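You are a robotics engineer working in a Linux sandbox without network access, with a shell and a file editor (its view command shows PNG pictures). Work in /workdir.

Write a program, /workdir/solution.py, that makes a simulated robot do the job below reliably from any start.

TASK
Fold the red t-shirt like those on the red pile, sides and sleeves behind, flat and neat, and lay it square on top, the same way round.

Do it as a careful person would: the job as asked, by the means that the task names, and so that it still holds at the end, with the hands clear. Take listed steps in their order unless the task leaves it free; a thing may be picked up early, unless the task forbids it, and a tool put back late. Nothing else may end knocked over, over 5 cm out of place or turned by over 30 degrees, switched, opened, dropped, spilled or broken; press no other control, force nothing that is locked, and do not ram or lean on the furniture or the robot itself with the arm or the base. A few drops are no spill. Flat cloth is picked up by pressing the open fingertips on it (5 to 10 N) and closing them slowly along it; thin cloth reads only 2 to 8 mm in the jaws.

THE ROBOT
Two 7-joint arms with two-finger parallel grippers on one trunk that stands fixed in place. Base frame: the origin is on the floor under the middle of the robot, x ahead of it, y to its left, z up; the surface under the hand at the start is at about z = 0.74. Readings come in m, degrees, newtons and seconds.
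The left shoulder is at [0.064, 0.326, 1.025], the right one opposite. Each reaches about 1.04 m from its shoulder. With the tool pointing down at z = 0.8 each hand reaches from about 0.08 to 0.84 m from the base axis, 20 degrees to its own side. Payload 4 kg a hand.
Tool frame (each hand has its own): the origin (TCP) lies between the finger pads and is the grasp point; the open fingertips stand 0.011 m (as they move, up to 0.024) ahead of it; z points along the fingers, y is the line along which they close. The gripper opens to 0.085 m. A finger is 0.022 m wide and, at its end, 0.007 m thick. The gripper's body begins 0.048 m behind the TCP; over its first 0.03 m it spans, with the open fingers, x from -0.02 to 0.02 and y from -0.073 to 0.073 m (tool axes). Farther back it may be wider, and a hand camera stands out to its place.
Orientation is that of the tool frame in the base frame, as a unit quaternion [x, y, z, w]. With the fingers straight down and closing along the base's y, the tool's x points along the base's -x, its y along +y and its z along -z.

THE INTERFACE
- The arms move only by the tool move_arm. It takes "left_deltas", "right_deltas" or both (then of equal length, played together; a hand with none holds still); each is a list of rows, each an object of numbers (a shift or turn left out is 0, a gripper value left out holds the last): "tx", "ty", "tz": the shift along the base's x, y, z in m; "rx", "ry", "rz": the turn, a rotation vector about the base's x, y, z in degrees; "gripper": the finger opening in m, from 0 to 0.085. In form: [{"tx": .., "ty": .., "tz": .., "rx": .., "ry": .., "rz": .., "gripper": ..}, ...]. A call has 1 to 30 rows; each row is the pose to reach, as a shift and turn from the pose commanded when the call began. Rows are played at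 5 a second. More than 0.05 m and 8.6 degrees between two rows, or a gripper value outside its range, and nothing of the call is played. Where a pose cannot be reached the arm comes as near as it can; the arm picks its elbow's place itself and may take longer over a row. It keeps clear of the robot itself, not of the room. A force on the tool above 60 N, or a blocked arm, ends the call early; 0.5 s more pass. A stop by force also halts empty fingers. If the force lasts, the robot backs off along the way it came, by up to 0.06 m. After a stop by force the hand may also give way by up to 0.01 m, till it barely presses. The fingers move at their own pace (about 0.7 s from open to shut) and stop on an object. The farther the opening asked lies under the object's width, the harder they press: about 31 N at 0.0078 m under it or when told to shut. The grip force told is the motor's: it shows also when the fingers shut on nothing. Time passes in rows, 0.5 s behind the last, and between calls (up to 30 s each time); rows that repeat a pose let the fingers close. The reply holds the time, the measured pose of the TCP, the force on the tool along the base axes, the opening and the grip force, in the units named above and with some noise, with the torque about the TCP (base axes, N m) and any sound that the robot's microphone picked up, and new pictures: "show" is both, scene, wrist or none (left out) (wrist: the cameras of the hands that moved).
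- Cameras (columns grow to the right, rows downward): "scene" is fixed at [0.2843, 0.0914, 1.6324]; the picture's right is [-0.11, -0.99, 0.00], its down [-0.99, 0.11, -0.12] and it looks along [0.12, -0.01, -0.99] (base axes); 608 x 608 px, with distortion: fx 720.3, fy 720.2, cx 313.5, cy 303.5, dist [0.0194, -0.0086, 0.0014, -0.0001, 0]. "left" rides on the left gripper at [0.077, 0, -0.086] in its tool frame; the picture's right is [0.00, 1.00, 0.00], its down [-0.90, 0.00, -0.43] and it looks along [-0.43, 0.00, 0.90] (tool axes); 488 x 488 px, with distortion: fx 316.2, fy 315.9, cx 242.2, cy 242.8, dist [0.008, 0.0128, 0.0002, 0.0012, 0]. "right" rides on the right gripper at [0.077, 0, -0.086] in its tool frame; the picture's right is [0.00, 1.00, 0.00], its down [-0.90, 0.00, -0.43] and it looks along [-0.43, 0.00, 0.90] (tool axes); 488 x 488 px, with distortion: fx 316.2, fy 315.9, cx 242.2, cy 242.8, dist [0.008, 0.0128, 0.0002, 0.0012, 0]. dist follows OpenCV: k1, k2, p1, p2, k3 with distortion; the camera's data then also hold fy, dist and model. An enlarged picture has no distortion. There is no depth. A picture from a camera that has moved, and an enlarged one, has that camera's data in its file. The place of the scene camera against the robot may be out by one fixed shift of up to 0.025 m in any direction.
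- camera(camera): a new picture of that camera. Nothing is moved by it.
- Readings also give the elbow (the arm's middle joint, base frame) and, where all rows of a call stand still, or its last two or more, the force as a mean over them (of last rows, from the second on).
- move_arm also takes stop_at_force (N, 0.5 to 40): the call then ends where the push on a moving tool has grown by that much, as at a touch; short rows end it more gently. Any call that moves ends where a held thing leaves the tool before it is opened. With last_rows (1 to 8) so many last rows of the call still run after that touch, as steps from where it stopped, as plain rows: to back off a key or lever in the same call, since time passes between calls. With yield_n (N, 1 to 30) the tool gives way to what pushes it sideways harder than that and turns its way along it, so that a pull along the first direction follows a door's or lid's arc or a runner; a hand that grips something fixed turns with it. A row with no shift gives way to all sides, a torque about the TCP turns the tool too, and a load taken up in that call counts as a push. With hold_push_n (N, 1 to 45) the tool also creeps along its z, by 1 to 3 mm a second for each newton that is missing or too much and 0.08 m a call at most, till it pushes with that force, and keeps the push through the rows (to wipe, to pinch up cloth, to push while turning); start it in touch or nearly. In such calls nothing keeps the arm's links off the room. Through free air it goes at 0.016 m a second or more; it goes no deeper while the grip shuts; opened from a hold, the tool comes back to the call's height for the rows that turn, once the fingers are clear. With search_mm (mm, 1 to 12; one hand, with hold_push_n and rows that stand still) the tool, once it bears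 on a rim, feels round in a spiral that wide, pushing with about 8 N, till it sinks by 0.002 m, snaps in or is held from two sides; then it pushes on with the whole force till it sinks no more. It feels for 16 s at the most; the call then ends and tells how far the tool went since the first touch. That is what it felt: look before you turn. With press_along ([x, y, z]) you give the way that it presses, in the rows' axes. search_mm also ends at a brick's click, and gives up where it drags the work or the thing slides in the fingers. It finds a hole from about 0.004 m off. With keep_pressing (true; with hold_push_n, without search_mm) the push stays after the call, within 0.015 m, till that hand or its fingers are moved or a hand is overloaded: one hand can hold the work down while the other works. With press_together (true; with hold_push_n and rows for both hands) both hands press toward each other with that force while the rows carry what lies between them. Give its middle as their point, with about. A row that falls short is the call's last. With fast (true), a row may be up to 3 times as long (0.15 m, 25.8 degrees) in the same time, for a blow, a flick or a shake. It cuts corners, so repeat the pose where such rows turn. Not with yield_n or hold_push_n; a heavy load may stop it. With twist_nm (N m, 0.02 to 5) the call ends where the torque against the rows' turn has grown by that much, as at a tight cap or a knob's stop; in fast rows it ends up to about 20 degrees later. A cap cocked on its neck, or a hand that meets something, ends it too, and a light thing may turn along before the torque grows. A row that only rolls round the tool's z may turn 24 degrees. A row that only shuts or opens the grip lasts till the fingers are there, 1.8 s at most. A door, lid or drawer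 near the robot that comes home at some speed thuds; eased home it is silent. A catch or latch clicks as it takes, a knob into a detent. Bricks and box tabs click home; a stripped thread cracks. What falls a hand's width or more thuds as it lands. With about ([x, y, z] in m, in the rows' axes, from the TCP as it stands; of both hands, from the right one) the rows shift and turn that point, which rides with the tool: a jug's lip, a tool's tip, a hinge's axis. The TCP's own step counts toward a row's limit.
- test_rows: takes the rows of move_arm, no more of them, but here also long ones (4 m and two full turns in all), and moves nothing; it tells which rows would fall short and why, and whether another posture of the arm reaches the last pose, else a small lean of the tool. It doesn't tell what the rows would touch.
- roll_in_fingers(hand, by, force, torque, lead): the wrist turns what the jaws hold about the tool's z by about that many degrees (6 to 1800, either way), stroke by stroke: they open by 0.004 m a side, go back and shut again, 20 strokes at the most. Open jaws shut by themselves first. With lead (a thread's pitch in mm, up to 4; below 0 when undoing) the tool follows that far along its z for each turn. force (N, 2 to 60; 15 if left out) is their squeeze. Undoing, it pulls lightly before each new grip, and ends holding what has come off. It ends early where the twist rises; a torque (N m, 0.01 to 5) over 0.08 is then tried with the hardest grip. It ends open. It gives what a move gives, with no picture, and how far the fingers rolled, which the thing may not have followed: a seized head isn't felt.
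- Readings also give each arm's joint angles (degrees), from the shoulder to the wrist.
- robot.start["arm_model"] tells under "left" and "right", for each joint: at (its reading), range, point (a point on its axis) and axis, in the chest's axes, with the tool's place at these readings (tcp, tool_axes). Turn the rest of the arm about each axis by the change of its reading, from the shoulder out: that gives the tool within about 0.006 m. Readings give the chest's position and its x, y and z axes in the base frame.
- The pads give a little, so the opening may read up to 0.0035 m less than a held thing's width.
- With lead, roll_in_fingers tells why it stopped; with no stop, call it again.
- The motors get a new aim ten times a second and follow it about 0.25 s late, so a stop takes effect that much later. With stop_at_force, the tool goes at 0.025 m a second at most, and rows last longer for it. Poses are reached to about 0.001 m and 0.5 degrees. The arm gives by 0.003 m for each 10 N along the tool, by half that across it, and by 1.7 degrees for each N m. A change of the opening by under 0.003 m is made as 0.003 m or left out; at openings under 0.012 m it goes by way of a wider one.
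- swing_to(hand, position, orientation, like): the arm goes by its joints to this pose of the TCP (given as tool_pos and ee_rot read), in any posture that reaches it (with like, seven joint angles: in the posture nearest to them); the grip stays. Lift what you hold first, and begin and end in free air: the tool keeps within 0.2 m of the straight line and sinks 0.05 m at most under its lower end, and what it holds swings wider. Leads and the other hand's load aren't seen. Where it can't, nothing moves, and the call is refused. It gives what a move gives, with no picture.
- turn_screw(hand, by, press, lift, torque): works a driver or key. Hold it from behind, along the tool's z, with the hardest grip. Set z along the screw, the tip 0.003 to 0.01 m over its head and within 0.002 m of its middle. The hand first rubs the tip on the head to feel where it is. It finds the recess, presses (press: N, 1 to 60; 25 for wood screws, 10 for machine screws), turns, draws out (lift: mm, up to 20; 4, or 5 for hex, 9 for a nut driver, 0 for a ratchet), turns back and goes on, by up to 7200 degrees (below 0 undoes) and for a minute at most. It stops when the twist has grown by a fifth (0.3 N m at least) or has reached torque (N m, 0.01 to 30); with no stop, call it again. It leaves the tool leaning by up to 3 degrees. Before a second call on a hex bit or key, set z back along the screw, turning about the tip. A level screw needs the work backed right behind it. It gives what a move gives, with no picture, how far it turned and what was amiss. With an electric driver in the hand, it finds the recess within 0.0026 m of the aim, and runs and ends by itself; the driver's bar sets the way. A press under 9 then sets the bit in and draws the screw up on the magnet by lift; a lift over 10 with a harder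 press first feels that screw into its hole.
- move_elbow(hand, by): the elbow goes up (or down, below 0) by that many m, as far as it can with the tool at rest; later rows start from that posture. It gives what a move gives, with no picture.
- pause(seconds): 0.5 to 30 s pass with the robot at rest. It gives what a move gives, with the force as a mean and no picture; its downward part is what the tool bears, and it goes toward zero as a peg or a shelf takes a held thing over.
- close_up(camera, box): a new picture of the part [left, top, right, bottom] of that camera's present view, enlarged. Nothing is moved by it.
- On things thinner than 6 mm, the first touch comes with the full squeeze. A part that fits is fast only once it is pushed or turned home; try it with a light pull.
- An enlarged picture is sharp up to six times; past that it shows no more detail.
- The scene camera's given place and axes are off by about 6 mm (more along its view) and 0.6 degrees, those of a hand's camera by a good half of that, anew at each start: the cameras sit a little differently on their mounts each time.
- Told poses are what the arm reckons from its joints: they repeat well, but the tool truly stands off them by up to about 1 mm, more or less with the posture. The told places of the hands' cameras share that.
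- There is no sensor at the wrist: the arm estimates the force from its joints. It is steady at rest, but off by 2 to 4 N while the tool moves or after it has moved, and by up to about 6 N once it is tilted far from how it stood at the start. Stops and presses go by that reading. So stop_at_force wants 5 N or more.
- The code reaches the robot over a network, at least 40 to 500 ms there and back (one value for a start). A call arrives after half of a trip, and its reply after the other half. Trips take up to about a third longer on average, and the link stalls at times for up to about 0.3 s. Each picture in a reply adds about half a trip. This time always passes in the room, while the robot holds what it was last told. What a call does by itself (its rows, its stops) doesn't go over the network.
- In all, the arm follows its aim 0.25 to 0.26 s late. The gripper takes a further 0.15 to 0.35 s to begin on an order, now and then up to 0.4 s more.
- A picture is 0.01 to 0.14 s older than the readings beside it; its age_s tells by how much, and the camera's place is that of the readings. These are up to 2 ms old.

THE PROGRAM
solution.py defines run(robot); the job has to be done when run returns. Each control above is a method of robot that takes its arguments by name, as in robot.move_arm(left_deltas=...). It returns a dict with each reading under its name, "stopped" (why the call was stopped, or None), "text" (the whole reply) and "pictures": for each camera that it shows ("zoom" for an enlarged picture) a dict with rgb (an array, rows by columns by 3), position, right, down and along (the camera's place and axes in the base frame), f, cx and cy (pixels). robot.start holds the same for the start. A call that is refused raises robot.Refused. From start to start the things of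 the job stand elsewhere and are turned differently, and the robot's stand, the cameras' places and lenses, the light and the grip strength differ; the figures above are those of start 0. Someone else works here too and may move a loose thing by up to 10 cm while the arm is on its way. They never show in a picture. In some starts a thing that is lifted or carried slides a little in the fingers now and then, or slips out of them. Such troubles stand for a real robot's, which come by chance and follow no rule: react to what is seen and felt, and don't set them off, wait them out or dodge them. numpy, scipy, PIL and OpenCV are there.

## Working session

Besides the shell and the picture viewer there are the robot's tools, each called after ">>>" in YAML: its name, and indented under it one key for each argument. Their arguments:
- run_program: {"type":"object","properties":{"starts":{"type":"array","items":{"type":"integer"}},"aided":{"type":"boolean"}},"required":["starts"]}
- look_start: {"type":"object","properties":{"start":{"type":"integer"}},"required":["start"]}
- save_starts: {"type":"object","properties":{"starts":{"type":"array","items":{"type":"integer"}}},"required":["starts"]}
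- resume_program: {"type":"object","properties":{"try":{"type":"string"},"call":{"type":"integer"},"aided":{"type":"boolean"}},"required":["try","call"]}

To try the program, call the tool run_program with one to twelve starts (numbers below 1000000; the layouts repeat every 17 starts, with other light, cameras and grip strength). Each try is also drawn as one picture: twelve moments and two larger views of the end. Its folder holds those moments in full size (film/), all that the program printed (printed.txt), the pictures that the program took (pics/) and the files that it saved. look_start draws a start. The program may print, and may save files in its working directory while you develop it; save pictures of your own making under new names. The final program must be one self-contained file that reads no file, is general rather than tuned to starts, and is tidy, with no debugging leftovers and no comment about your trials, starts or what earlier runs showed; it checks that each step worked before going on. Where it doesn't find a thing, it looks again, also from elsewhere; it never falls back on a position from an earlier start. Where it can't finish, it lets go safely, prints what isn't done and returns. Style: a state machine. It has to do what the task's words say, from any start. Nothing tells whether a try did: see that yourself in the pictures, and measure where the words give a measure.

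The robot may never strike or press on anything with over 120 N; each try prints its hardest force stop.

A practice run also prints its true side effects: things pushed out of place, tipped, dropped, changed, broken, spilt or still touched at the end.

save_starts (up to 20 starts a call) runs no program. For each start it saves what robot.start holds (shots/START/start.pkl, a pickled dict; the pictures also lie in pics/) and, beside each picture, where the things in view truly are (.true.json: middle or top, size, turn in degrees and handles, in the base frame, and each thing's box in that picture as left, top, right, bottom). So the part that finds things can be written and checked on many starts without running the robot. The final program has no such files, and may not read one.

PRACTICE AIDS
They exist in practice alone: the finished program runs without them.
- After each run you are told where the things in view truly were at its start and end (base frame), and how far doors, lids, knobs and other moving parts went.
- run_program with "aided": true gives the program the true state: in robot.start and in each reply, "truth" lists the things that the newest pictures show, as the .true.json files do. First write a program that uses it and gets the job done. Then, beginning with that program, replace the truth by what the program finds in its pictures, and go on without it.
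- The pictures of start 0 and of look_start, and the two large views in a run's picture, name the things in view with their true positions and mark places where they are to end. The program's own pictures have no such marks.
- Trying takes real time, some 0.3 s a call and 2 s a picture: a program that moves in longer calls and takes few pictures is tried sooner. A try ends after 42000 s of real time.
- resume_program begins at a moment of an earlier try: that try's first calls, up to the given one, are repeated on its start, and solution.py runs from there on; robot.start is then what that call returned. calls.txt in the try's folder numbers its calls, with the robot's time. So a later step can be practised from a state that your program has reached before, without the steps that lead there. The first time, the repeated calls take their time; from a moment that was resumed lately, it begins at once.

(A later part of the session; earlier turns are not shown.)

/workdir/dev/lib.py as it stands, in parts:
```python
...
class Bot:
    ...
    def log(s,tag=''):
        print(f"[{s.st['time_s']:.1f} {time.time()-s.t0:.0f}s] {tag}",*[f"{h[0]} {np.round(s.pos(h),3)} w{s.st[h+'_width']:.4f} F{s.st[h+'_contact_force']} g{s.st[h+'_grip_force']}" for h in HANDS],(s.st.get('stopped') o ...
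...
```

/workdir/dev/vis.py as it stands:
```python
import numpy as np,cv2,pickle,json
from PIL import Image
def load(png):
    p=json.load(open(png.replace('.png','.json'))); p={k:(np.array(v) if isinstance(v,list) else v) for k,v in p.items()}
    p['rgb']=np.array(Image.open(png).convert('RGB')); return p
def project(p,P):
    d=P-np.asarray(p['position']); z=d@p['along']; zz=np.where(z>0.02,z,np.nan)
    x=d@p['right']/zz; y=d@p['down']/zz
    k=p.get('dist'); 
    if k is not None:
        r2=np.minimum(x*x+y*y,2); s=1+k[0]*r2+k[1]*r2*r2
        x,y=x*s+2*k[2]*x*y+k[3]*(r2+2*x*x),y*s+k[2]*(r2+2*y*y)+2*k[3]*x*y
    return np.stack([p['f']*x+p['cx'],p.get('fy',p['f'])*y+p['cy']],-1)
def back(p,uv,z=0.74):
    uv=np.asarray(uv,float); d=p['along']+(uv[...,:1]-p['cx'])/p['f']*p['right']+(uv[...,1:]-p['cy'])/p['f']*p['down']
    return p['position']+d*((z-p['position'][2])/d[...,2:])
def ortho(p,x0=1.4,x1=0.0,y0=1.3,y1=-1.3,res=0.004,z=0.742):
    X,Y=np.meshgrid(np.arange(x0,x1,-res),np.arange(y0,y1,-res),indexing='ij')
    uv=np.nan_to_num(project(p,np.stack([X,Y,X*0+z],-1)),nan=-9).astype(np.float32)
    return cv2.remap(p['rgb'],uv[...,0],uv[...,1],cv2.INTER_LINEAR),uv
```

View /workdir/dev/g.png

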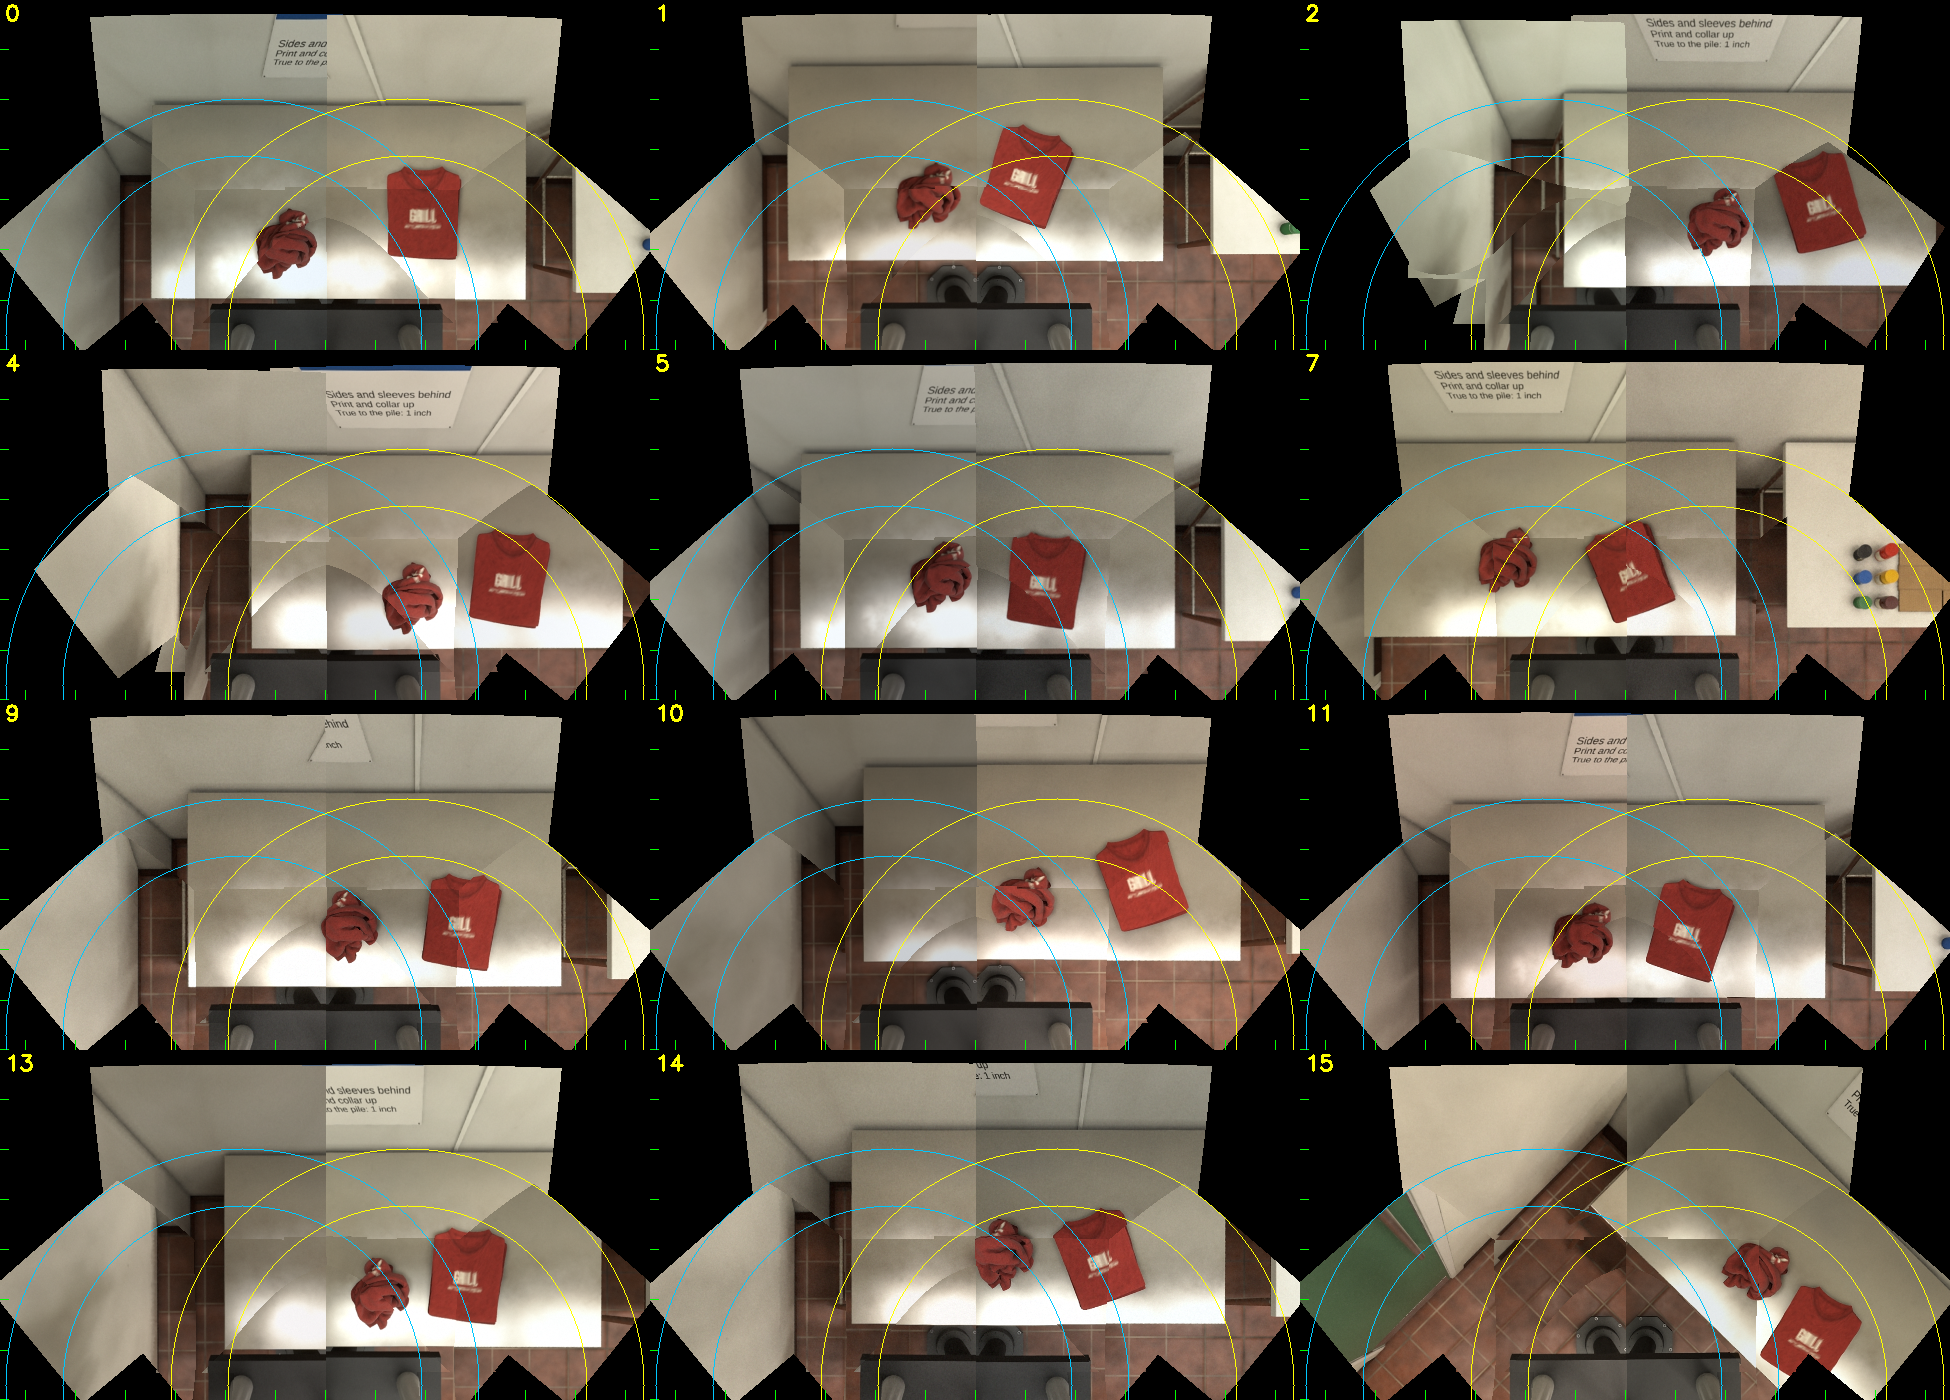

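View /workdir/dev/g2.png

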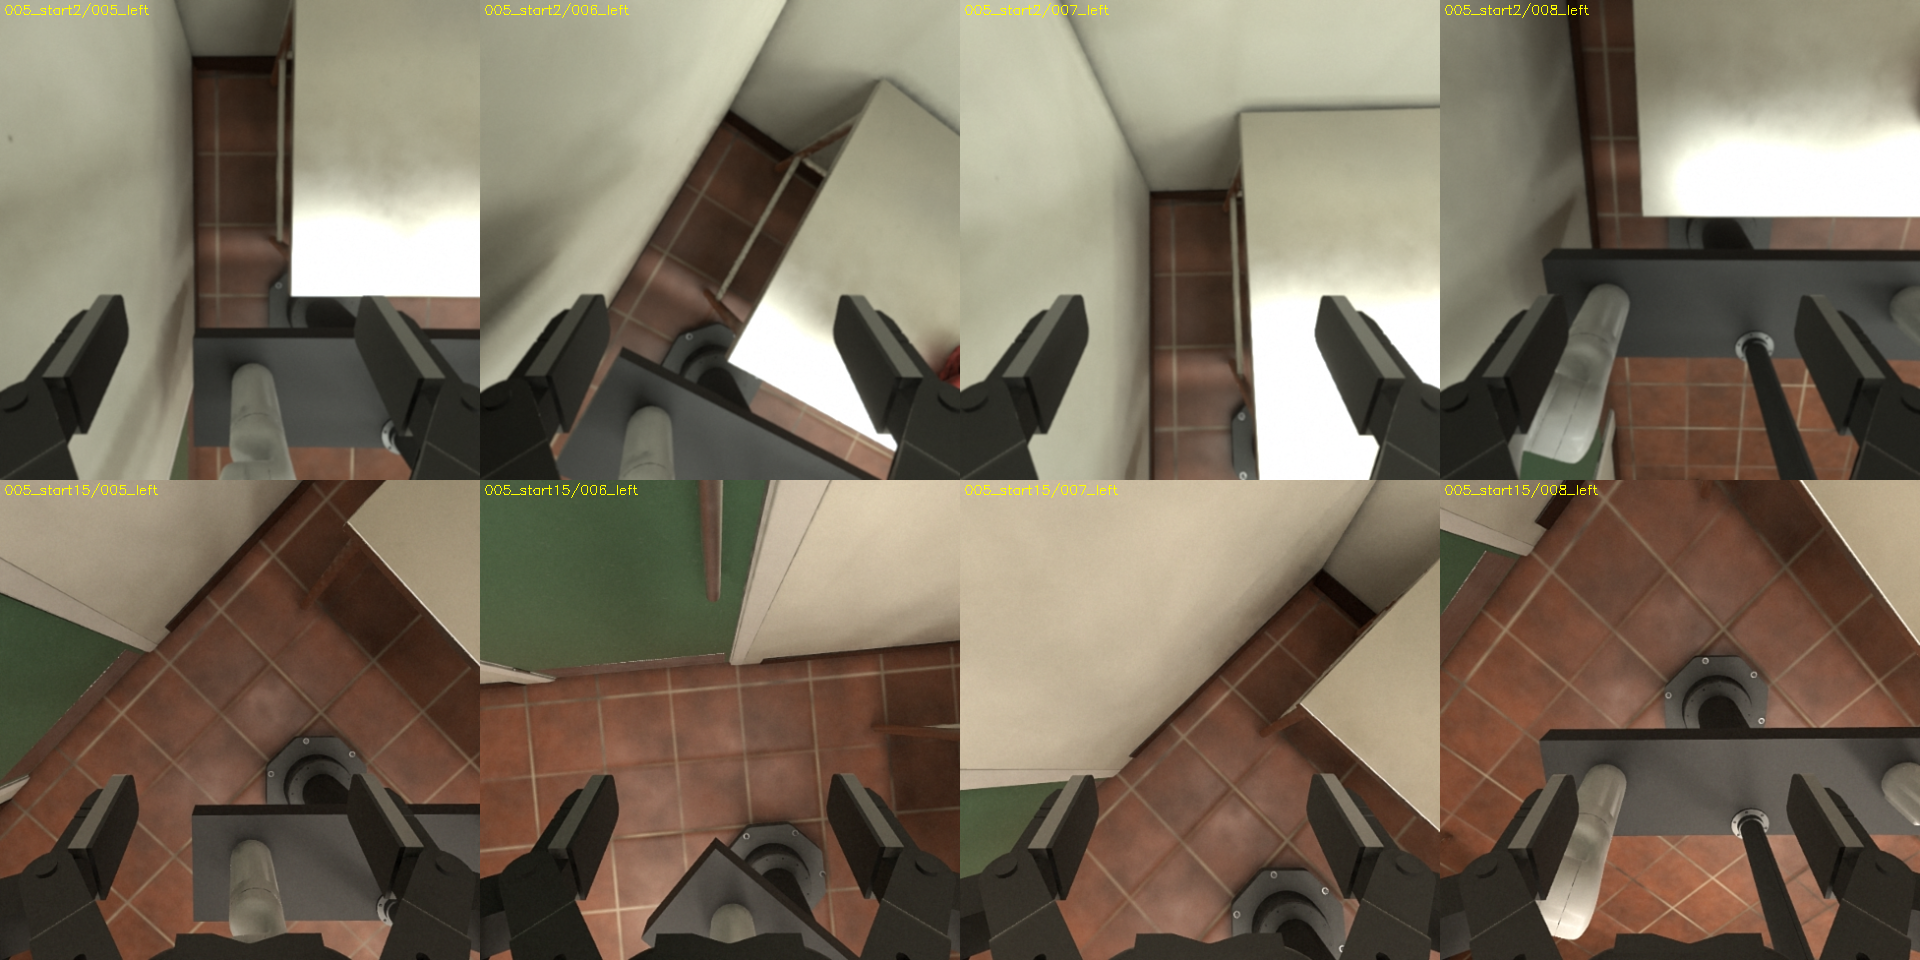

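```bash
cd /workdir; cat > dev/col.py <<'E'
import sys; sys.path.insert(0,'dev')
from vis import *
import glob
rows=[]
for s in (0,1,7,10,13,15):
    L=pickle.load(open(f'runs/005_start{s}/survey.pkl','rb'))
    ps=[p for c,p in L if c=='right'][0],[p for c,p in L if c=='scene'][0]
    r=[]
    for p in ps:
        a=cv2.GaussianBlur(p['rgb'].astype(np.float32),(0,0),0.8)
        red=(a[...,0]-a[...,1])/(a[...,0]+a[...,1]+12)
        v=cv2.applyColorMap(np.clip(red*400,0,255).astype(np.uint8),cv2.COLORMAP_TURBO)[...,::-1]
        r+=[cv2.resize(p['rgb'],(320,320)),cv2.resize(v,(320,320))]
        print(s,np.histogram(red,np.arange(0,.75,.05))[0]//100)
    rows.append(np.hstack(r))
Image.fromarray(np.vstack(rows[:4])).save('dev/g.png')
E
python3 dev/col.py; python3 - <<'E'
import pickle
for s in (0,9,10,14):
    L=pickle.load(open(f'/workdir/runs/005_start{s}/survey.pkl','rb'))
    print(s,{(tuple(t['centre']),t.get('yaw')) for c,p in L if c=='truth' for t in (p['things'] if isinstance(p,dict) else p)})
E
```

```text
0 [1679   83  146  116   19    8   14   33  203    1    0    0    0    0]
0 [2278  852   67   58   52   17   45  108  173   38    3    0    0    0]
1 [1323  132  326  234   52    6    7   27  200    0    0    0    0    0]
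1 [2101  143  327  183   22   32   77  245  540   21    0    0    0    0]
7 [1344  275  167  283   78    7    5   14  137   56    0    0    0    0]
7 [2960   95  128  103   10   30   69  165   45    0    0    0    0    0]
10 [983 420 162 259 133  12  25  61 230  30   0   0   0   0]
10 [2303  345  347  268   15   26   54  141  109    7    0    0    0    0]
13 [1695   77  104   97   14   15   32   64  197    0    0    0    0    0]
13 [3121   39   17   43   13   29   69  211   89    5    0    0    0    0]
15 [1502  133  142  187   89   11   22   60  130    2    0    0    0    0]
15 [2656   88  298  440   75    9   12   33   66    6    0    0    0    0]
0 {((0.426, 0.16, 0.781), None)}
9 {((0.499, -0.104, 0.781), None)}
10 {((0.592, -0.201, 0.781), None)}
14 {((0.59, -0.126, 0.781), None)}
```

View /workdir/dev/g.png

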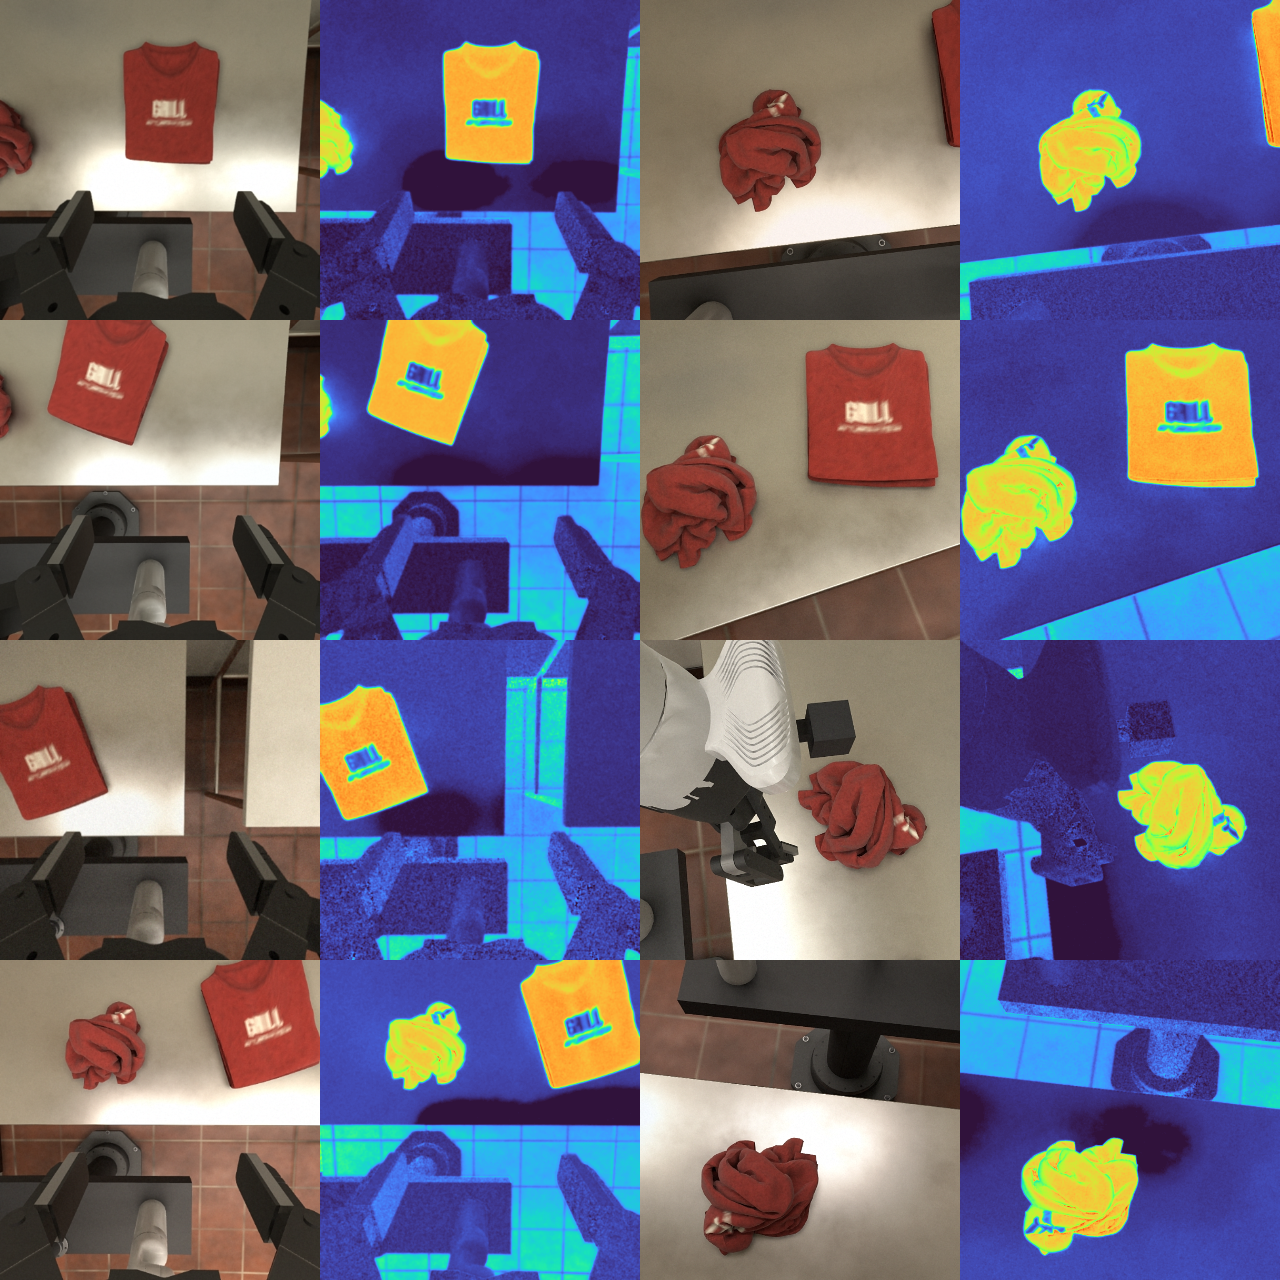

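```bash
mkdir -p /workdir/src; cd /workdir; cat > src/a_head.py <<'E'
"""Unfolds a crumpled t-shirt, folds it like those on the pile and lays it on top."""
import cv2
import numpy as np
from scipy import ndimage, optimize
from scipy.spatial.transform import Rotation

HANDS = ("left", "right")
OPEN = 0.085
FINGERS_DOWN = Rotation.from_quat([0, 1, 0, 0])


class Setback(Exception):
    """A step did not work; the state machine looks again and goes on from what it sees."""


class GiveUp(Exception):
    """The job cannot be finished."""


def norm(v):
    return np.linalg.norm(v, axis=-1)


def unit(v):
    v = np.asarray(v, float)
    return v / max(norm(v), 1e-9)


def heading(v):
    return float(np.degrees(np.arctan2(v[1], v[0])))


def toward(degrees):
    return np.array([np.cos(np.radians(degrees)), np.sin(np.radians(degrees))])


def left_of(v):
    return np.array([-v[1], v[0]])


def wrap(degrees, period=360.0):
    return (degrees + period / 2) % period - period / 2


def at(xy, z):
    return np.array([xy[0], xy[1], z], float)


def other(hand):
    return HANDS[hand == "left"]

E
cat > src/b_arms.py <<'E'

# ---------------------------------------------------------------- moving

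def finger_reach(opening):
    """How far the fingertips stand ahead of the TCP: they swing forward as they close."""
    return np.sqrt(0.0578 ** 2 - (opening / 2 - 0.0054) ** 2) - 0.0333


class Pose:
    """A place for the TCP. `yaw` turns the hand about its fingers (at 180 they close along y,
    with the camera on the far side); `lean` is the least tilt of the fingers away from the
    shoulder; `tilt` is a further tilt toward a direction on the table, in degrees."""

    def __init__(self, pos, yaw=None, grip=None, lean=0.0, tilt=(0.0, 0.0)):
        self.pos = np.array(pos, float)
        self.yaw, self.grip, self.lean = yaw, grip, lean
        self.tilt = np.array(tilt, float)

    def but(self, **changes):
        return Pose(**{**vars(self), **changes})

    def blend(self, goal, t):
        def mix(a, b):
            return a + (b - a) * t
        return Pose(mix(self.pos, goal.pos), mix(self.yaw, goal.yaw), goal.grip,
                    mix(self.lean, goal.lean), mix(self.tilt, goal.tilt))


class Arm:
    """What one arm can reach, and how its hand has to lean to get there."""

    def __init__(self, model, chest):
        points = np.array(model["point"])
        self.shoulder = np.array([*points[0][:2], points[1][2]]) + chest
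        self.upper = norm(points[3] - points[1])
        self.fore = norm(points[5] - points[3])
        self.hand = norm(np.array(model["tcp"]) - points[5])

    def radius(self, xy):
        return norm(np.asarray(xy)[..., :2] - self.shoulder[:2])

    def azimuth(self, xy):
        return heading(np.asarray(xy)[:2] - self.shoulder[:2])

    def spare(self, pos):
        """How much farther the stretched arm could reach."""
        return self.upper + self.fore + self.hand - 0.025 - norm(np.asarray(pos) - self.shoulder)

    def ceiling(self, xy):
        """The greatest height that the TCP reaches with ease over this place."""
        reach = self.upper + self.fore + self.hand - 0.05
        return self.shoulder[2] + np.sqrt(max(reach ** 2 - self.radius(xy) ** 2, 0.0))

    def least_lean(self, pos):
        """The smallest outward tilt of the fingers that keeps elbow and wrist off their stops."""
        lean = np.radians(np.arange(0.0, 135.0, 0.25))
        out = self.radius(pos) - self.hand * np.sin(lean)
        up = pos[2] - self.shoulder[2] + self.hand * np.cos(lean)
        span = np.hypot(out, up)
        longest = self.upper + self.fore - 0.018
        cosine = (span ** 2 + self.fore ** 2 - self.upper ** 2) / (2 * span * self.fore)
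        forearm = np.arctan2(up, out) - np.arccos(np.clip(cosine, -1, 1))
        wrist = np.degrees(forearm + np.pi / 2 - lean)
        excess = np.maximum(np.maximum(span - longest, (wrist - 106) / 300), 0)
        return float(np.degrees(lean[np.argmin(excess)]))

    def orientation(self, pose):
        lean = max(pose.lean, self.least_lean(pose.pos))
        tilt = np.radians(lean * toward(self.azimuth(pose.pos)) + pose.tilt)
        return (Rotation.from_rotvec([tilt[1], -tilt[0], 0])
                * Rotation.from_euler("z", pose.yaw, degrees=True) * FINGERS_DOWN)

    def yaw_for(self, xy, closing=None, near=None):
        """The yaw at which the fingers close along that heading (else across the arm)."""
        middle = self.azimuth(xy) + 180
        if closing is None:
            return middle
        near = middle if near is None else np.clip(near, middle - 45, middle + 45)
        return near + wrap(closing - 90 - near, 180)


class Arms:
    """Both arms, moved together through lists of poses."""

    def __init__(self, robot):
        self.robot = robot
        self.reading = dict(robot.start)
        chest = np.array(robot.start["chest position"])
        self.arm = {h: Arm(robot.start["arm_model"][h], chest) for h in HANDS}
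        self.pose = {}
        self.sent = {}

    def __getitem__(self, hand):
        return self.arm[hand]

    def pos(self, hand):
        return np.array(self.reading[hand + "_tool_pos"], float)

    def rot(self, hand):
        return Rotation.from_quat(self.reading[hand + "_ee_rot"])

    def width(self, hand):
        return self.reading[hand + "_width"]

    def force(self, hand):
        return np.array(self.reading[hand + "_contact_force"], float)

    def swing(self, hand, pose):
        """Goes to the pose with the elbow up and the wrist's joints near their middles."""
        turn = self.arm[hand].orientation(pose)
        like = [-self.arm[hand].azimuth(pose.pos), 0, 0, 65, 0, 95, 0]
        self.reading.update(self.robot.swing_to(hand=hand, position=pose.pos.tolist(),
                                                orientation=turn.as_quat().tolist(), like=like))
        self.pose[hand] = pose.but(grip=self.width(hand))
        self.sent[hand] = (pose.pos, turn)

    def _leg(self, starts, goals, step, turn):
        """Rows from one pose to the next, for all hands in step."""
        fine = np.linspace(0, 1, 25)
        need = np.zeros(len(fine) - 1)
        for hand, goal in goals.items():
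            poses = [starts[hand].blend(goal, t) for t in fine]
            turns = Rotation.concatenate([self.arm[hand].orientation(p) for p in poses])
            angles = np.degrees((turns[1:] * turns[:-1].inv()).magnitude())
            shift = norm(goal.pos - starts[hand].pos) / len(need)
            need = np.maximum(need, np.maximum(angles / turn, shift / step))
        total = np.concatenate([[0], np.cumsum(need + 1e-9)])
        count = max(1, int(np.ceil(total[-1] - 1e-3)))
        times = np.interp(np.linspace(0, total[-1], count + 1)[1:], total, fine)
        return [{h: starts[h].blend(goals[h], t) for h in goals} for t in times]

    def rows(self, ways, step, turn):
        now = {h: self.pose[h] for h in ways}
        rows = []
        for k in range(max(map(len, ways.values()))):
            goals = {}
            for hand, way in ways.items():
                goal = way[min(k, len(way) - 1)]
                goals[hand] = goal.but(yaw=now[hand].yaw if goal.yaw is None else goal.yaw,
                                       grip=now[hand].grip if goal.grip is None else goal.grip)
            rows += self._leg(now, goals, step[min(k, len(step) - 1)], turn)
            now = goals
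        return rows

    def move(self, ways, step=0.048, turn=None, rest=0, **options):
        """Moves the hands through their poses, `step` m a row (one value, or one for each leg).
        Returns the reason if the call was stopped on the way, else None."""
        ways = {h: w if isinstance(w, list) else [w] for h, w in ways.items()}
        plain = "stop_at_force" in options or "hold_push_n" in options
        rows = self.rows(ways, np.atleast_1d(step), turn or (6.5 if plain else 14))
        rows += [rows[-1]] * rest
        show = options.pop("show", "none")
        for first in range(0, len(rows), 30):
            part = rows[first:first + 30]
            stop = self._play(part, show=show if first + 30 >= len(rows) else "none", **options)
            if stop:
                return stop
        return None

    def _play(self, rows, **options):
        deltas, fast = {}, False
        for hand in rows[0]:
            base_pos, base_turn = last_pos, last_turn = self.sent[hand]
            deltas[hand + "_deltas"] = []
            for pose in (row[hand] for row in rows):
                turn = self.arm[hand].orientation(pose)
                fast |= bool(norm(pose.pos - last_pos) > 0.0495
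                             or np.degrees((turn * last_turn.inv()).magnitude()) > 8.4)
                last_pos, last_turn = pose.pos, turn
                values = [*(pose.pos - base_pos), *(turn * base_turn.inv()).as_rotvec(degrees=True),
                          np.clip(pose.grip, 0, OPEN)]
                deltas[hand + "_deltas"].append(
                    dict(zip(("tx", "ty", "tz", "rx", "ry", "rz", "gripper"), map(float, values))))
        if fast:
            options["fast"] = True
        reply = self.robot.move_arm(**deltas, **options)
        self.reading.update(reply)
        stop = reply["stopped"]
        for hand in rows[0]:
            pose = rows[-1][hand]
            if not reply["stopped"] and "hold_push_n" not in options and norm(self.pos(hand) - pose.pos) < 0.015:
                self.pose[hand], self.sent[hand] = pose, (pose.pos, self.arm[hand].orientation(pose))
                continue
            passed = [self.pose[hand]] + [row[hand] for row in rows]
            pose = min(reversed(passed), key=lambda p: norm(p.pos - self.pos(hand)) + 0.1 * (
                self.arm[hand].orientation(p) * self.rot(hand).inv()).magnitude())
            self.pose[hand] = pose.but(pos=self.pos(hand))
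            self.sent[hand] = (self.pos(hand), self.rot(hand))
            if "hold_push_n" not in options:
                stop = stop or f"the {hand} hand fell short"
        return stop

    def picture(self, camera):
        return self.robot.camera(camera=camera)["pictures"][camera]

E
cat > src/c_see.py <<'E'

# ---------------------------------------------------------------- seeing

def redness(rgb):
    rgb = cv2.GaussianBlur(rgb.astype(np.float32), (0, 0), 0.7)
    return (rgb[..., 0] - rgb[..., 1]) / (rgb[..., 0] + rgb[..., 1] + 12)


def project(picture, points):
    """Pixels of points in the base frame; far outside for those behind the camera."""
    offset = np.asarray(points) - np.asarray(picture["position"])
    depth = offset @ np.asarray(picture["along"])
    x = offset @ np.asarray(picture["right"]) / np.maximum(depth, 1e-3)
    y = offset @ np.asarray(picture["down"]) / np.maximum(depth, 1e-3)
    k = picture.get("dist")
    if k is not None:
        r2 = np.minimum(x * x + y * y, 2.0)
        scale = 1 + k[0] * r2 + k[1] * r2 * r2
        x, y = (x * scale + 2 * k[2] * x * y + k[3] * (r2 + 2 * x * x),
                y * scale + 2 * k[3] * x * y + k[2] * (r2 + 2 * y * y))
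    pixels = np.stack([picture["f"] * x + picture["cx"],
                       picture.get("fy", picture["f"]) * y + picture["cy"]], -1)
    return np.where((depth > 0.02)[..., None], np.clip(pixels, -1e4, 1e4), -1e4)


def past_fingers(picture):
    """A weight for each pixel of a hand camera: none where the open gripper is in the way."""
    rows, cols = picture["rgb"].shape[:2]
    x = np.abs(np.arange(cols) - picture["cx"])[None, :] / picture["f"]
    y = (np.arange(rows) - picture["cy"])[:, None] / picture["f"]
    free = (y < 0.115) | ((x < 0.29) & (y < 0.52)) | (x > 0.52 + 1.1 * (y - 0.115))
    free[[0, -1], :] = False
    free[:, [0, -1]] = False
    return np.minimum(cv2.distanceTransform(free.astype(np.uint8), cv2.DIST_L2, 3) / 30, 1)


def disc(radius):
    size = 2 * max(int(round(radius)), 1) + 1
    return cv2.getStructuringElement(cv2.MORPH_ELLIPSE, (size, size))


class TopView:
    """Pictures of the hand cameras, laid together on a level plane at height z."""

    def __init__(self, pictures, z, low=(0.0, -1.3), high=(1.3, 1.3), cell=0.003):
        self.low, self.cell = np.array(low, float), cell
        self.xy = np.stack(np.meshgrid(*(np.arange(a, b, cell) for a, b in zip(low, high)),
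                                       indexing="ij"), -1)
        points = np.dstack([self.xy, np.full(self.xy.shape[:2], z)])
        self.layers = []
        for picture in pictures:
            pixels = project(picture, points).astype(np.float32)
            planes = np.dstack([redness(picture["rgb"]), picture["rgb"].mean(2),
                                past_fingers(picture)]).astype(np.float32)
            red, grey, weight = cv2.split(cv2.remap(planes, pixels, None, cv2.INTER_LINEAR))
            ray = points - np.asarray(picture["position"])
            weight = weight * (ray[..., 2] ** 2 / norm(ray) ** 3) ** 2
            self.layers.append((red, grey, weight))
        total = sum(weight for _, _, weight in self.layers)
        self.seen = total > 0
        self.red = sum(red * weight for red, _, weight in self.layers) / (total + 1e-12)
        self.grey = sum(grey * weight for _, grey, weight in self.layers) / (total + 1e-12)

    def sample(self, plane, points, order=1):
        index = (np.asarray(points, float) - self.low) / self.cell
        return ndimage.map_coordinates(np.asarray(plane, np.float32), np.moveaxis(index, -1, 0).reshape(2, -1),
                                       order=order).reshape(index.shape[:-1])

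    def grow(self, mask, by):
        change = cv2.dilate if by > 0 else cv2.erode
        return change(mask.astype(np.uint8), disc(abs(by) / self.cell)) > 0

    def blobs(self, table=None, without=None):
        """The red things in view, largest first."""
        level = 0.28
        if table is not None:
            margin = table.margin(self.xy)
            level = np.where(margin > 0.012, 0.22, np.where(margin > -0.08, 0.29, 9))
        red = self.red > level
        if without is not None:
            red &= ~without
        red = self.grow(self.grow(red, -0.004), 0.004)
        labels, count = ndimage.label(red)
        sizes = ndimage.sum(red, labels, range(1, count + 1)) * self.cell ** 2
        return [Blob(self, labels == k + 1) for k in np.argsort(-sizes) if sizes[k] > 0.004]


class Blob:
    """One red thing in a top view, with the pale print on it."""

    def __init__(self, view, red):
        self.view = view
        self.mask = ndimage.binary_fill_holes(view.grow(view.grow(red, 0.005), -0.005) | red)
        self.points = view.xy[self.mask]
        self.area = len(self.points) * view.cell ** 2
        self.centre = self.points.mean(0)
        contours, _ = cv2.findContours(self.mask.astype(np.uint8), cv2.RETR_EXTERNAL, cv2.CHAIN_APPROX_NONE)
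        self.outline = view.low + max(contours, key=len)[:, 0, ::-1] * view.cell
        self.whole = bool(view.seen[view.grow(self.mask, 0.01)].all())
        pale = view.grow(self.mask, -0.008) & (view.red < 0.2) & (view.grey > 1.35 * np.median(view.grey[red]))
        self.print_points = view.xy[pale]
        self.print_area = len(self.print_points) * view.cell ** 2

    def depth(self):
        """The distance from the outline for each cell, positive inside."""
        inside = self.mask.astype(np.uint8)
        signed = cv2.distanceTransform(inside, cv2.DIST_L2, 5) - cv2.distanceTransform(1 - inside, cv2.DIST_L2, 5)
        return (signed - 0.5 * np.sign(signed)) * self.view.cell


class Table:
    """The table top: `corner` is its near left corner, `along` runs to the right on its near
    edge and `back` away from the robot."""

    def __init__(self, corner, back, depth, length):
        self.corner, self.back, self.depth, self.length = corner, back, depth, length
        self.along = -left_of(back)

    def point(self, along, back):
        return self.corner + along * self.along + back * self.back

    def local(self, xy):
        offset = np.asarray(xy)[..., :2] - self.corner
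        return offset @ self.along, offset @ self.back

    def margin(self, xy):
        along, back = self.local(xy)
        return np.minimum(np.minimum(along, self.length - along), np.minimum(back, self.depth - back))


def find_table(view, inside):
    """The table under the point `inside`, and whether its left end was seen."""
    edge = []
    for red, grey, weight in view.layers:
        seen = view.grow(weight > 0, -0.01) & ~view.grow(view.grow(red > 0.3, -0.006), 0.03)
        top = view.grow(view.grow((red < 0.11) & (grey > 95), -0.012), 0.012)
        edge.append(view.xy[seen & top & ~view.grow(top, -view.cell)])
    edge = np.concatenate(edge)
    best = (0, None, None)
    for angle in np.arange(-65, 65, 0.25):
        back = toward(angle)
        counts, bins = np.histogram(edge @ back, np.arange(0.1, max(inside @ back - 0.05, 0.15), 0.004))
        counts = np.convolve(counts, [1, 2, 1], "same")
        if counts.max() > best[0]:
            best = (counts.max(), back, bins[counts.argmax()] + 0.002)
    if best[0] * view.cell < 0.5:
        return None, False
    _, back, near = best
    along = -left_of(back)

    def first_edge(start, way, across):
        """How far from `start` the first straight step in brightness lies, and whether there is one."""
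        steps = np.arange(0, 1.4, view.cell)
        points = start + steps[:, None, None] * way + across[None, :, None] * left_of(way)
        strength = np.zeros(len(steps) - 4)
        seen_to = 0.0
        for red, grey, weight in view.layers:
            valid = view.sample(view.grow(weight > 0, -0.01) & ~view.grow(red > 0.3, 0.02), points) > 0.9
            value = np.log(view.sample(grey, points) + 10)
            change = np.where(valid[4:] & valid[:-4], value[4:] - value[:-4], np.nan)
            enough = np.isfinite(change).sum(1) > 0.4 * len(across)
            if enough.any():
                low, high = np.nanpercentile(change[enough], [25, 75], axis=1)
                strength[enough] = np.maximum(strength[enough], np.maximum(low, -high))
                seen_to = max(seen_to, steps[2:-2][enough].max())
        found = np.flatnonzero(strength > 0.05)
        if not len(found):
            return seen_to, False
        return steps[2 + found[0] + strength[found[0]:found[0] + 5].argmax()], True

    foot = inside + (near - inside @ back) * back
    across = np.arange(-0.22, 0.22, 0.01)
    depth = 0.5 + first_edge(foot + 0.5 * back - 0.15 * along, back, across)[0]
    to_left, left_seen = first_edge(foot + 0.33 * back, -along, across)
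    to_right = first_edge(foot + 0.33 * back, along, across)[0]
    return Table(foot - to_left * along, back, depth, to_left + to_right), left_seen


class Packet:
    """A folded shirt seen from above: its middle, the way to its collar and its size."""

    def __init__(self, centre, up, width, length):
        self.centre, self.up, self.width, self.length = np.array(centre), np.array(up), width, length
        self.side = left_of(self.up)

    def point(self, up, side):
        return self.centre + up * self.up + side * self.side

    def local(self, xy):
        offset = np.asarray(xy)[..., :2] - self.centre
        return offset @ self.up, offset @ self.side

    def corners(self):
        return np.array([self.point(u * self.length / 2, s * self.width / 2)
                         for u, s in ((1, 1), (1, -1), (-1, -1), (-1, 1))])

    def distance(self, xy):
        """From its edge, negative inside."""
        up, side = self.local(xy)
        up, side = np.abs(up) - self.length / 2, np.abs(side) - self.width / 2
        return np.hypot(np.maximum(up, 0), np.maximum(side, 0)) + np.minimum(np.maximum(up, side), 0)

    def moved(self, by):
        return Packet(self.centre + by, self.up, self.width, self.length)


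def fit_packet(blob):
    """The rectangle that fits the blob, with `up` toward the end that has the collar's notch."""
    centre, size, angle = cv2.minAreaRect(blob.outline.astype(np.float32))
    if size[0] < size[1]:
        size, angle = size[::-1], angle + 90

    def build(p):
        return Packet(p[:2], toward(np.degrees(p[2])), p[3], p[4])

    fit = optimize.least_squares(lambda p: build(p).distance(blob.outline),
                                 [*centre, np.radians(angle), size[1], size[0]], loss="soft_l1", f_scale=0.003)
    packet = build(fit.x)
    up, side = packet.local(blob.outline)
    roughness = []
    for end in (1, -1):
        rim = (end * up > packet.length / 2 - 0.035) & (np.abs(side) < 0.4 * packet.width)
        curve = np.polyfit(side[rim], up[rim], 2) if rim.sum() > 10 else [0]
        roughness.append(np.std(up[rim] - np.polyval(curve, side[rim])) if rim.any() else 0)
    if roughness[1] > roughness[0]:
        packet = Packet(packet.centre, -packet.up, packet.width, packet.length)
    packet.misfit = float(np.mean(np.abs(packet.distance(blob.outline))))
    packet.roughness = roughness
    return packet

E
cat > dev/t_table.py <<'E'
import sys,pickle,time; sys.path.insert(0,'dev')
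exec(open('src/a_head.py').read()+open('src/c_see.py').read())
for s in (0,1,2,4,5,7,9,10,11,13,14,15):
    L=pickle.load(open(f'runs/005_start{s}/survey.pkl','rb'))
    ps=[p for c,p in L if c in('left','right')]
    for name,sel in (('near',ps[6:8]),('two',ps[0:2]),('all',ps[0:2]+ps[4:8])):
        t0=time.time()
        v=TopView(sel,0.74,cell=0.004); bl=v.blobs()
        pk=[fit_packet(b) for b in bl]
        heap=[b for b,p in zip(bl,pk) if p.misfit>0.006]
        if not heap: print(s,name,'no heap',[round(p.misfit,4) for p in pk]); continue
        t,seen=find_table(v,heap[0].centre)
        print(s,name,t and (np.round(t.corner,3),round(heading(t.back),1),round(t.depth,3),round(t.length,3)),seen,[(round(b.area,3),b.whole,round(p.misfit,4),round(b.print_area,4)) for b,p in zip(bl,pk)],round(time.time()-t0,1))
    v=TopView(sel,0.779); 
    for b in v.blobs(t):
        p=fit_packet(b)
        if p.misfit<0.006: print('   pile',np.round(p.centre,3),round(heading(p.up)-90,1),round(p.width,3),round(p.length,3),np.round(p.roughness,4),np.round(p.local(b.print_points.mean(0)),3))
E
python3 dev/t_table.py 2>&1 | sed 's/np.float64//g; s/array//g'
```

```text
/workdir/dev/t_table.py:17: RuntimeWarning: Mean of empty slice.
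  if p.misfit<0.006: print('   pile',np.round(p.centre,3),round(heading(p.up)-90,1),round(p.width,3),round(p.length,3),np.round(p.roughness,4),np.round(p.local(b.print_points.mean(0)),3))
numpy/_core/_methods.py:136: RuntimeWarning: invalid value encountered in divide
  ret = um.true_divide(
0 near (([0.206, 0.559]), 0.0, 0.5, (0.784)) False [(0.069, False, 0.0015, 0.0066), (0.035, True, 0.0085, 0.0)] 0.1
0 two (([0.206, 0.693]), 0.0, (0.624), (1.5)) True [(0.1, True, 0.0035, 0.0067), (0.037, True, 0.0094, 0.0)] 0.1
0 all (([0.206, 0.694]), 0.0, (0.772), (1.5)) True [(0.099, True, 0.0037, 0.0063), (0.035, True, 0.0076, 0.0)] 0.2
   pile [ 0.545 -0.389] -92.1 0.266 0.339 [0.0008 0.0051] [-0.021  0.003]
1 near (([ 0.357, -0.195]), -0.2, 0.5, 0.0) False [(0.024, False, 0.0088, 0.0), (0.021, False, 0.0064, 0.0)] 0.1
1 two (([0.361, 0.748]), -0.2, 0.5, (1.5)) True [(0.094, False, 0.0072, 0.0069), (0.043, True, 0.0093, 0.0)] 0.1
1 all (([0.361, 0.748]), -0.2, (0.776), (1.496)) True [(0.099, True, 0.0048, 0.0063), (0.039, True, 0.0089, 0.0)] 0.2
   pile [ 0.69  -0.208] -111.1 0.279 0.347 [0.0008 0.0054] [-0.018  0.001]
2 near (([0.259, 0.249]), -0.2, 0.5, (0.8)) True [(0.041, False, 0.0091, 0.0)] 0.1
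2 two (([0.259, 0.248]), -0.2, (0.584), (0.992)) True [(0.068, False, 0.0206, 0.0), (0.04, True, 0.01, 0.0)] 0.1
2 all (([0.259, 0.252]), -0.2, (0.772), (1.004)) True [(0.072, False, 0.0295, 0.0), (0.038, True, 0.0109, 0.0)] 0.2
4 near (([0.207, 0.298]), -0.2, 0.5, (0.852)) True [(0.041, True, 0.0103, 0.0), (0.005, False, 0.0034, 0.0)] 0.1
4 two (([0.207, 0.303]), -0.2, (0.636), (0.88)) True [(0.095, False, 0.0059, 0.0066), (0.038, True, 0.0098, 0.0)] 0.1
4 all (([0.207, 0.303]), -0.2, (0.772), (0.852)) True [(0.095, False, 0.0057, 0.0066), (0.038, True, 0.0097, 0.0)] 0.2
   pile [ 0.486 -0.608] -93.0 0.042 0.307 [0.0071 0.0017] [nan nan]
5 near (([0.212, 0.559]), -0.2, 0.5, (0.544)) False [(0.086, False, 0.0043, 0.0065), (0.039, False, 0.0091, 0.0)] 0.1
5 two (([0.213, 0.699]), -0.2, (0.624), (0.816)) True [(0.1, True, 0.0039, 0.0069), (0.038, True, 0.0087, 0.0)] 0.1
5 all (([0.213, 0.7  ]), -0.2, (0.776), (0.684)) True [(0.097, True, 0.0041, 0.0061), (0.037, True, 0.0092, 0.0)] 0.2
7 near (([0.257, 0.335]), 0.2, 0.5, (0.772)) False [(0.074, False, 0.0081, 0.0048), (0.029, False, 0.0077, 0.0)] 0.1
7 two (([0.254, 0.842]), 0.2, (0.588), (1.284)) False [(0.091, True, 0.0028, 0.0039), (0.041, True, 0.0101, 0.0)] 0.1
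7 all (([0.254, 0.849]), 0.2, (0.768), (1.292)) False [(0.093, True, 0.0026, 0.0045), (0.039, True, 0.0112, 0.0)] 0.2
   pile [ 0.518 -0.015] -70.0 0.274 0.337 [0.0048 0.0008] [-0.021  0.004]
9 near (([0.254, 0.55 ]), 0.0, 0.5, (1.044)) True [(0.041, False, 0.0214, 0.0), (0.038, False, 0.0094, 0.0)] 0.1
9 two (([0.256, 0.557]), -0.2, (0.584), (1.396)) True [(0.102, True, 0.003, 0.0066), (0.037, True, 0.0078, 0.0)] 0.1
9 all (([0.254, 0.555]), 0.0, (0.776), (1.404)) True [(0.1, True, 0.0029, 0.0061), (0.038, True, 0.0077, 0.0)] 0.2
   pile [ 0.511 -0.538] -98.3 0.269 0.338 [0.0009 0.0054] [-0.02   0.001]
10 near (([ 0.363, -0.197]), 0.2, 0.5, 0.0) False [(0.025, False, 0.0062, 0.0)] 0.1
10 two (([0.358, 0.448]), 0.0, 0.5, (0.952)) True [(0.102, False, 0.0047, 0.0066), (0.043, True, 0.0098, 0.0)] 0.1
10 all (([0.36 , 0.448]), 0.2, (0.772), (1.312)) True [(0.102, False, 0.0027, 0.0057), (0.039, True, 0.0122, 0.0)] 0.2
   pile [ 0.674 -0.654] -72.0 0.276 0.343 [0.0052 0.0009] [-0.02  -0.002]
11 near (([0.21 , 0.034]), 0.0, 0.5, (0.592)) True [(0.088, False, 0.0061, 0.0059), (0.042, True, 0.0103, 0.0)] 0.1
11 two (([0.21 , 0.696]), 0.0, (0.624), (1.492)) True [(0.1, True, 0.004, 0.0062), (0.041, True, 0.0094, 0.0)] 0.1
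11 all (([0.21 , 0.697]), 0.0, (0.776), (0.664)) True [(0.098, True, 0.004, 0.0057), (0.041, True, 0.0093, 0.0)] 0.2
13 near (([0.2  , 0.444]), 0.8, 0.5, (0.952)) True [(0.041, False, 0.018, 0.0), (0.038, True, 0.0092, 0.0)] 0.1
13 two (([0.203, 0.397]), 1.0, (0.624), (1.248)) True [(0.101, True, 0.0029, 0.0069), (0.037, False, 0.0087, 0.0)] 0.1
13 all (([0.201, 0.397]), 0.8, (0.772), (0.792)) True [(0.1, True, 0.0028, 0.0065), (0.037, True, 0.0102, 0.0)] 0.2
   pile [ 0.502 -0.446] -91.7 0.047 0.317 [0.0051 0.0008] [nan nan]
14 near (([0.306, 0.49 ]), -0.5, 0.5, (0.956)) True [(0.039, False, 0.0183, 0.0), (0.027, False, 0.0107, 0.0)] 0.1
14 two (([0.308, 0.493]), -0.2, (0.528), (1.324)) True [(0.104, True, 0.0029, 0.0069), (0.037, True, 0.0082, 0.0)] 0.1
14 all (([0.306, 0.495]), -0.5, (0.78), (1.344)) True [(0.101, True, 0.0029, 0.0065), (0.037, True, 0.0079, 0.0)] 0.2
   pile [ 0.565 -0.493] -70.4 0.271 0.34 [0.0052 0.0008] [-0.022  0.002]
15 near (([ 0.326, -0.316]), -45.0, 0.5, 0.0) False [(0.03, False, 0.0099, 0.0), (0.018, False, 0.0094, 0.0)] 0.1
15 two (([ 0.63 , -0.013]), -44.5, (0.624), (0.62)) False [(0.042, True, 0.0096, 0.0), (0.041, False, 0.0119, 0.0)] 0.1
15 all (([0.784, 0.141]), -45.0, (0.648), (0.964)) True [(0.059, False, 0.0252, 0.0), (0.042, True, 0.0094, 0.0)] 0.2
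```

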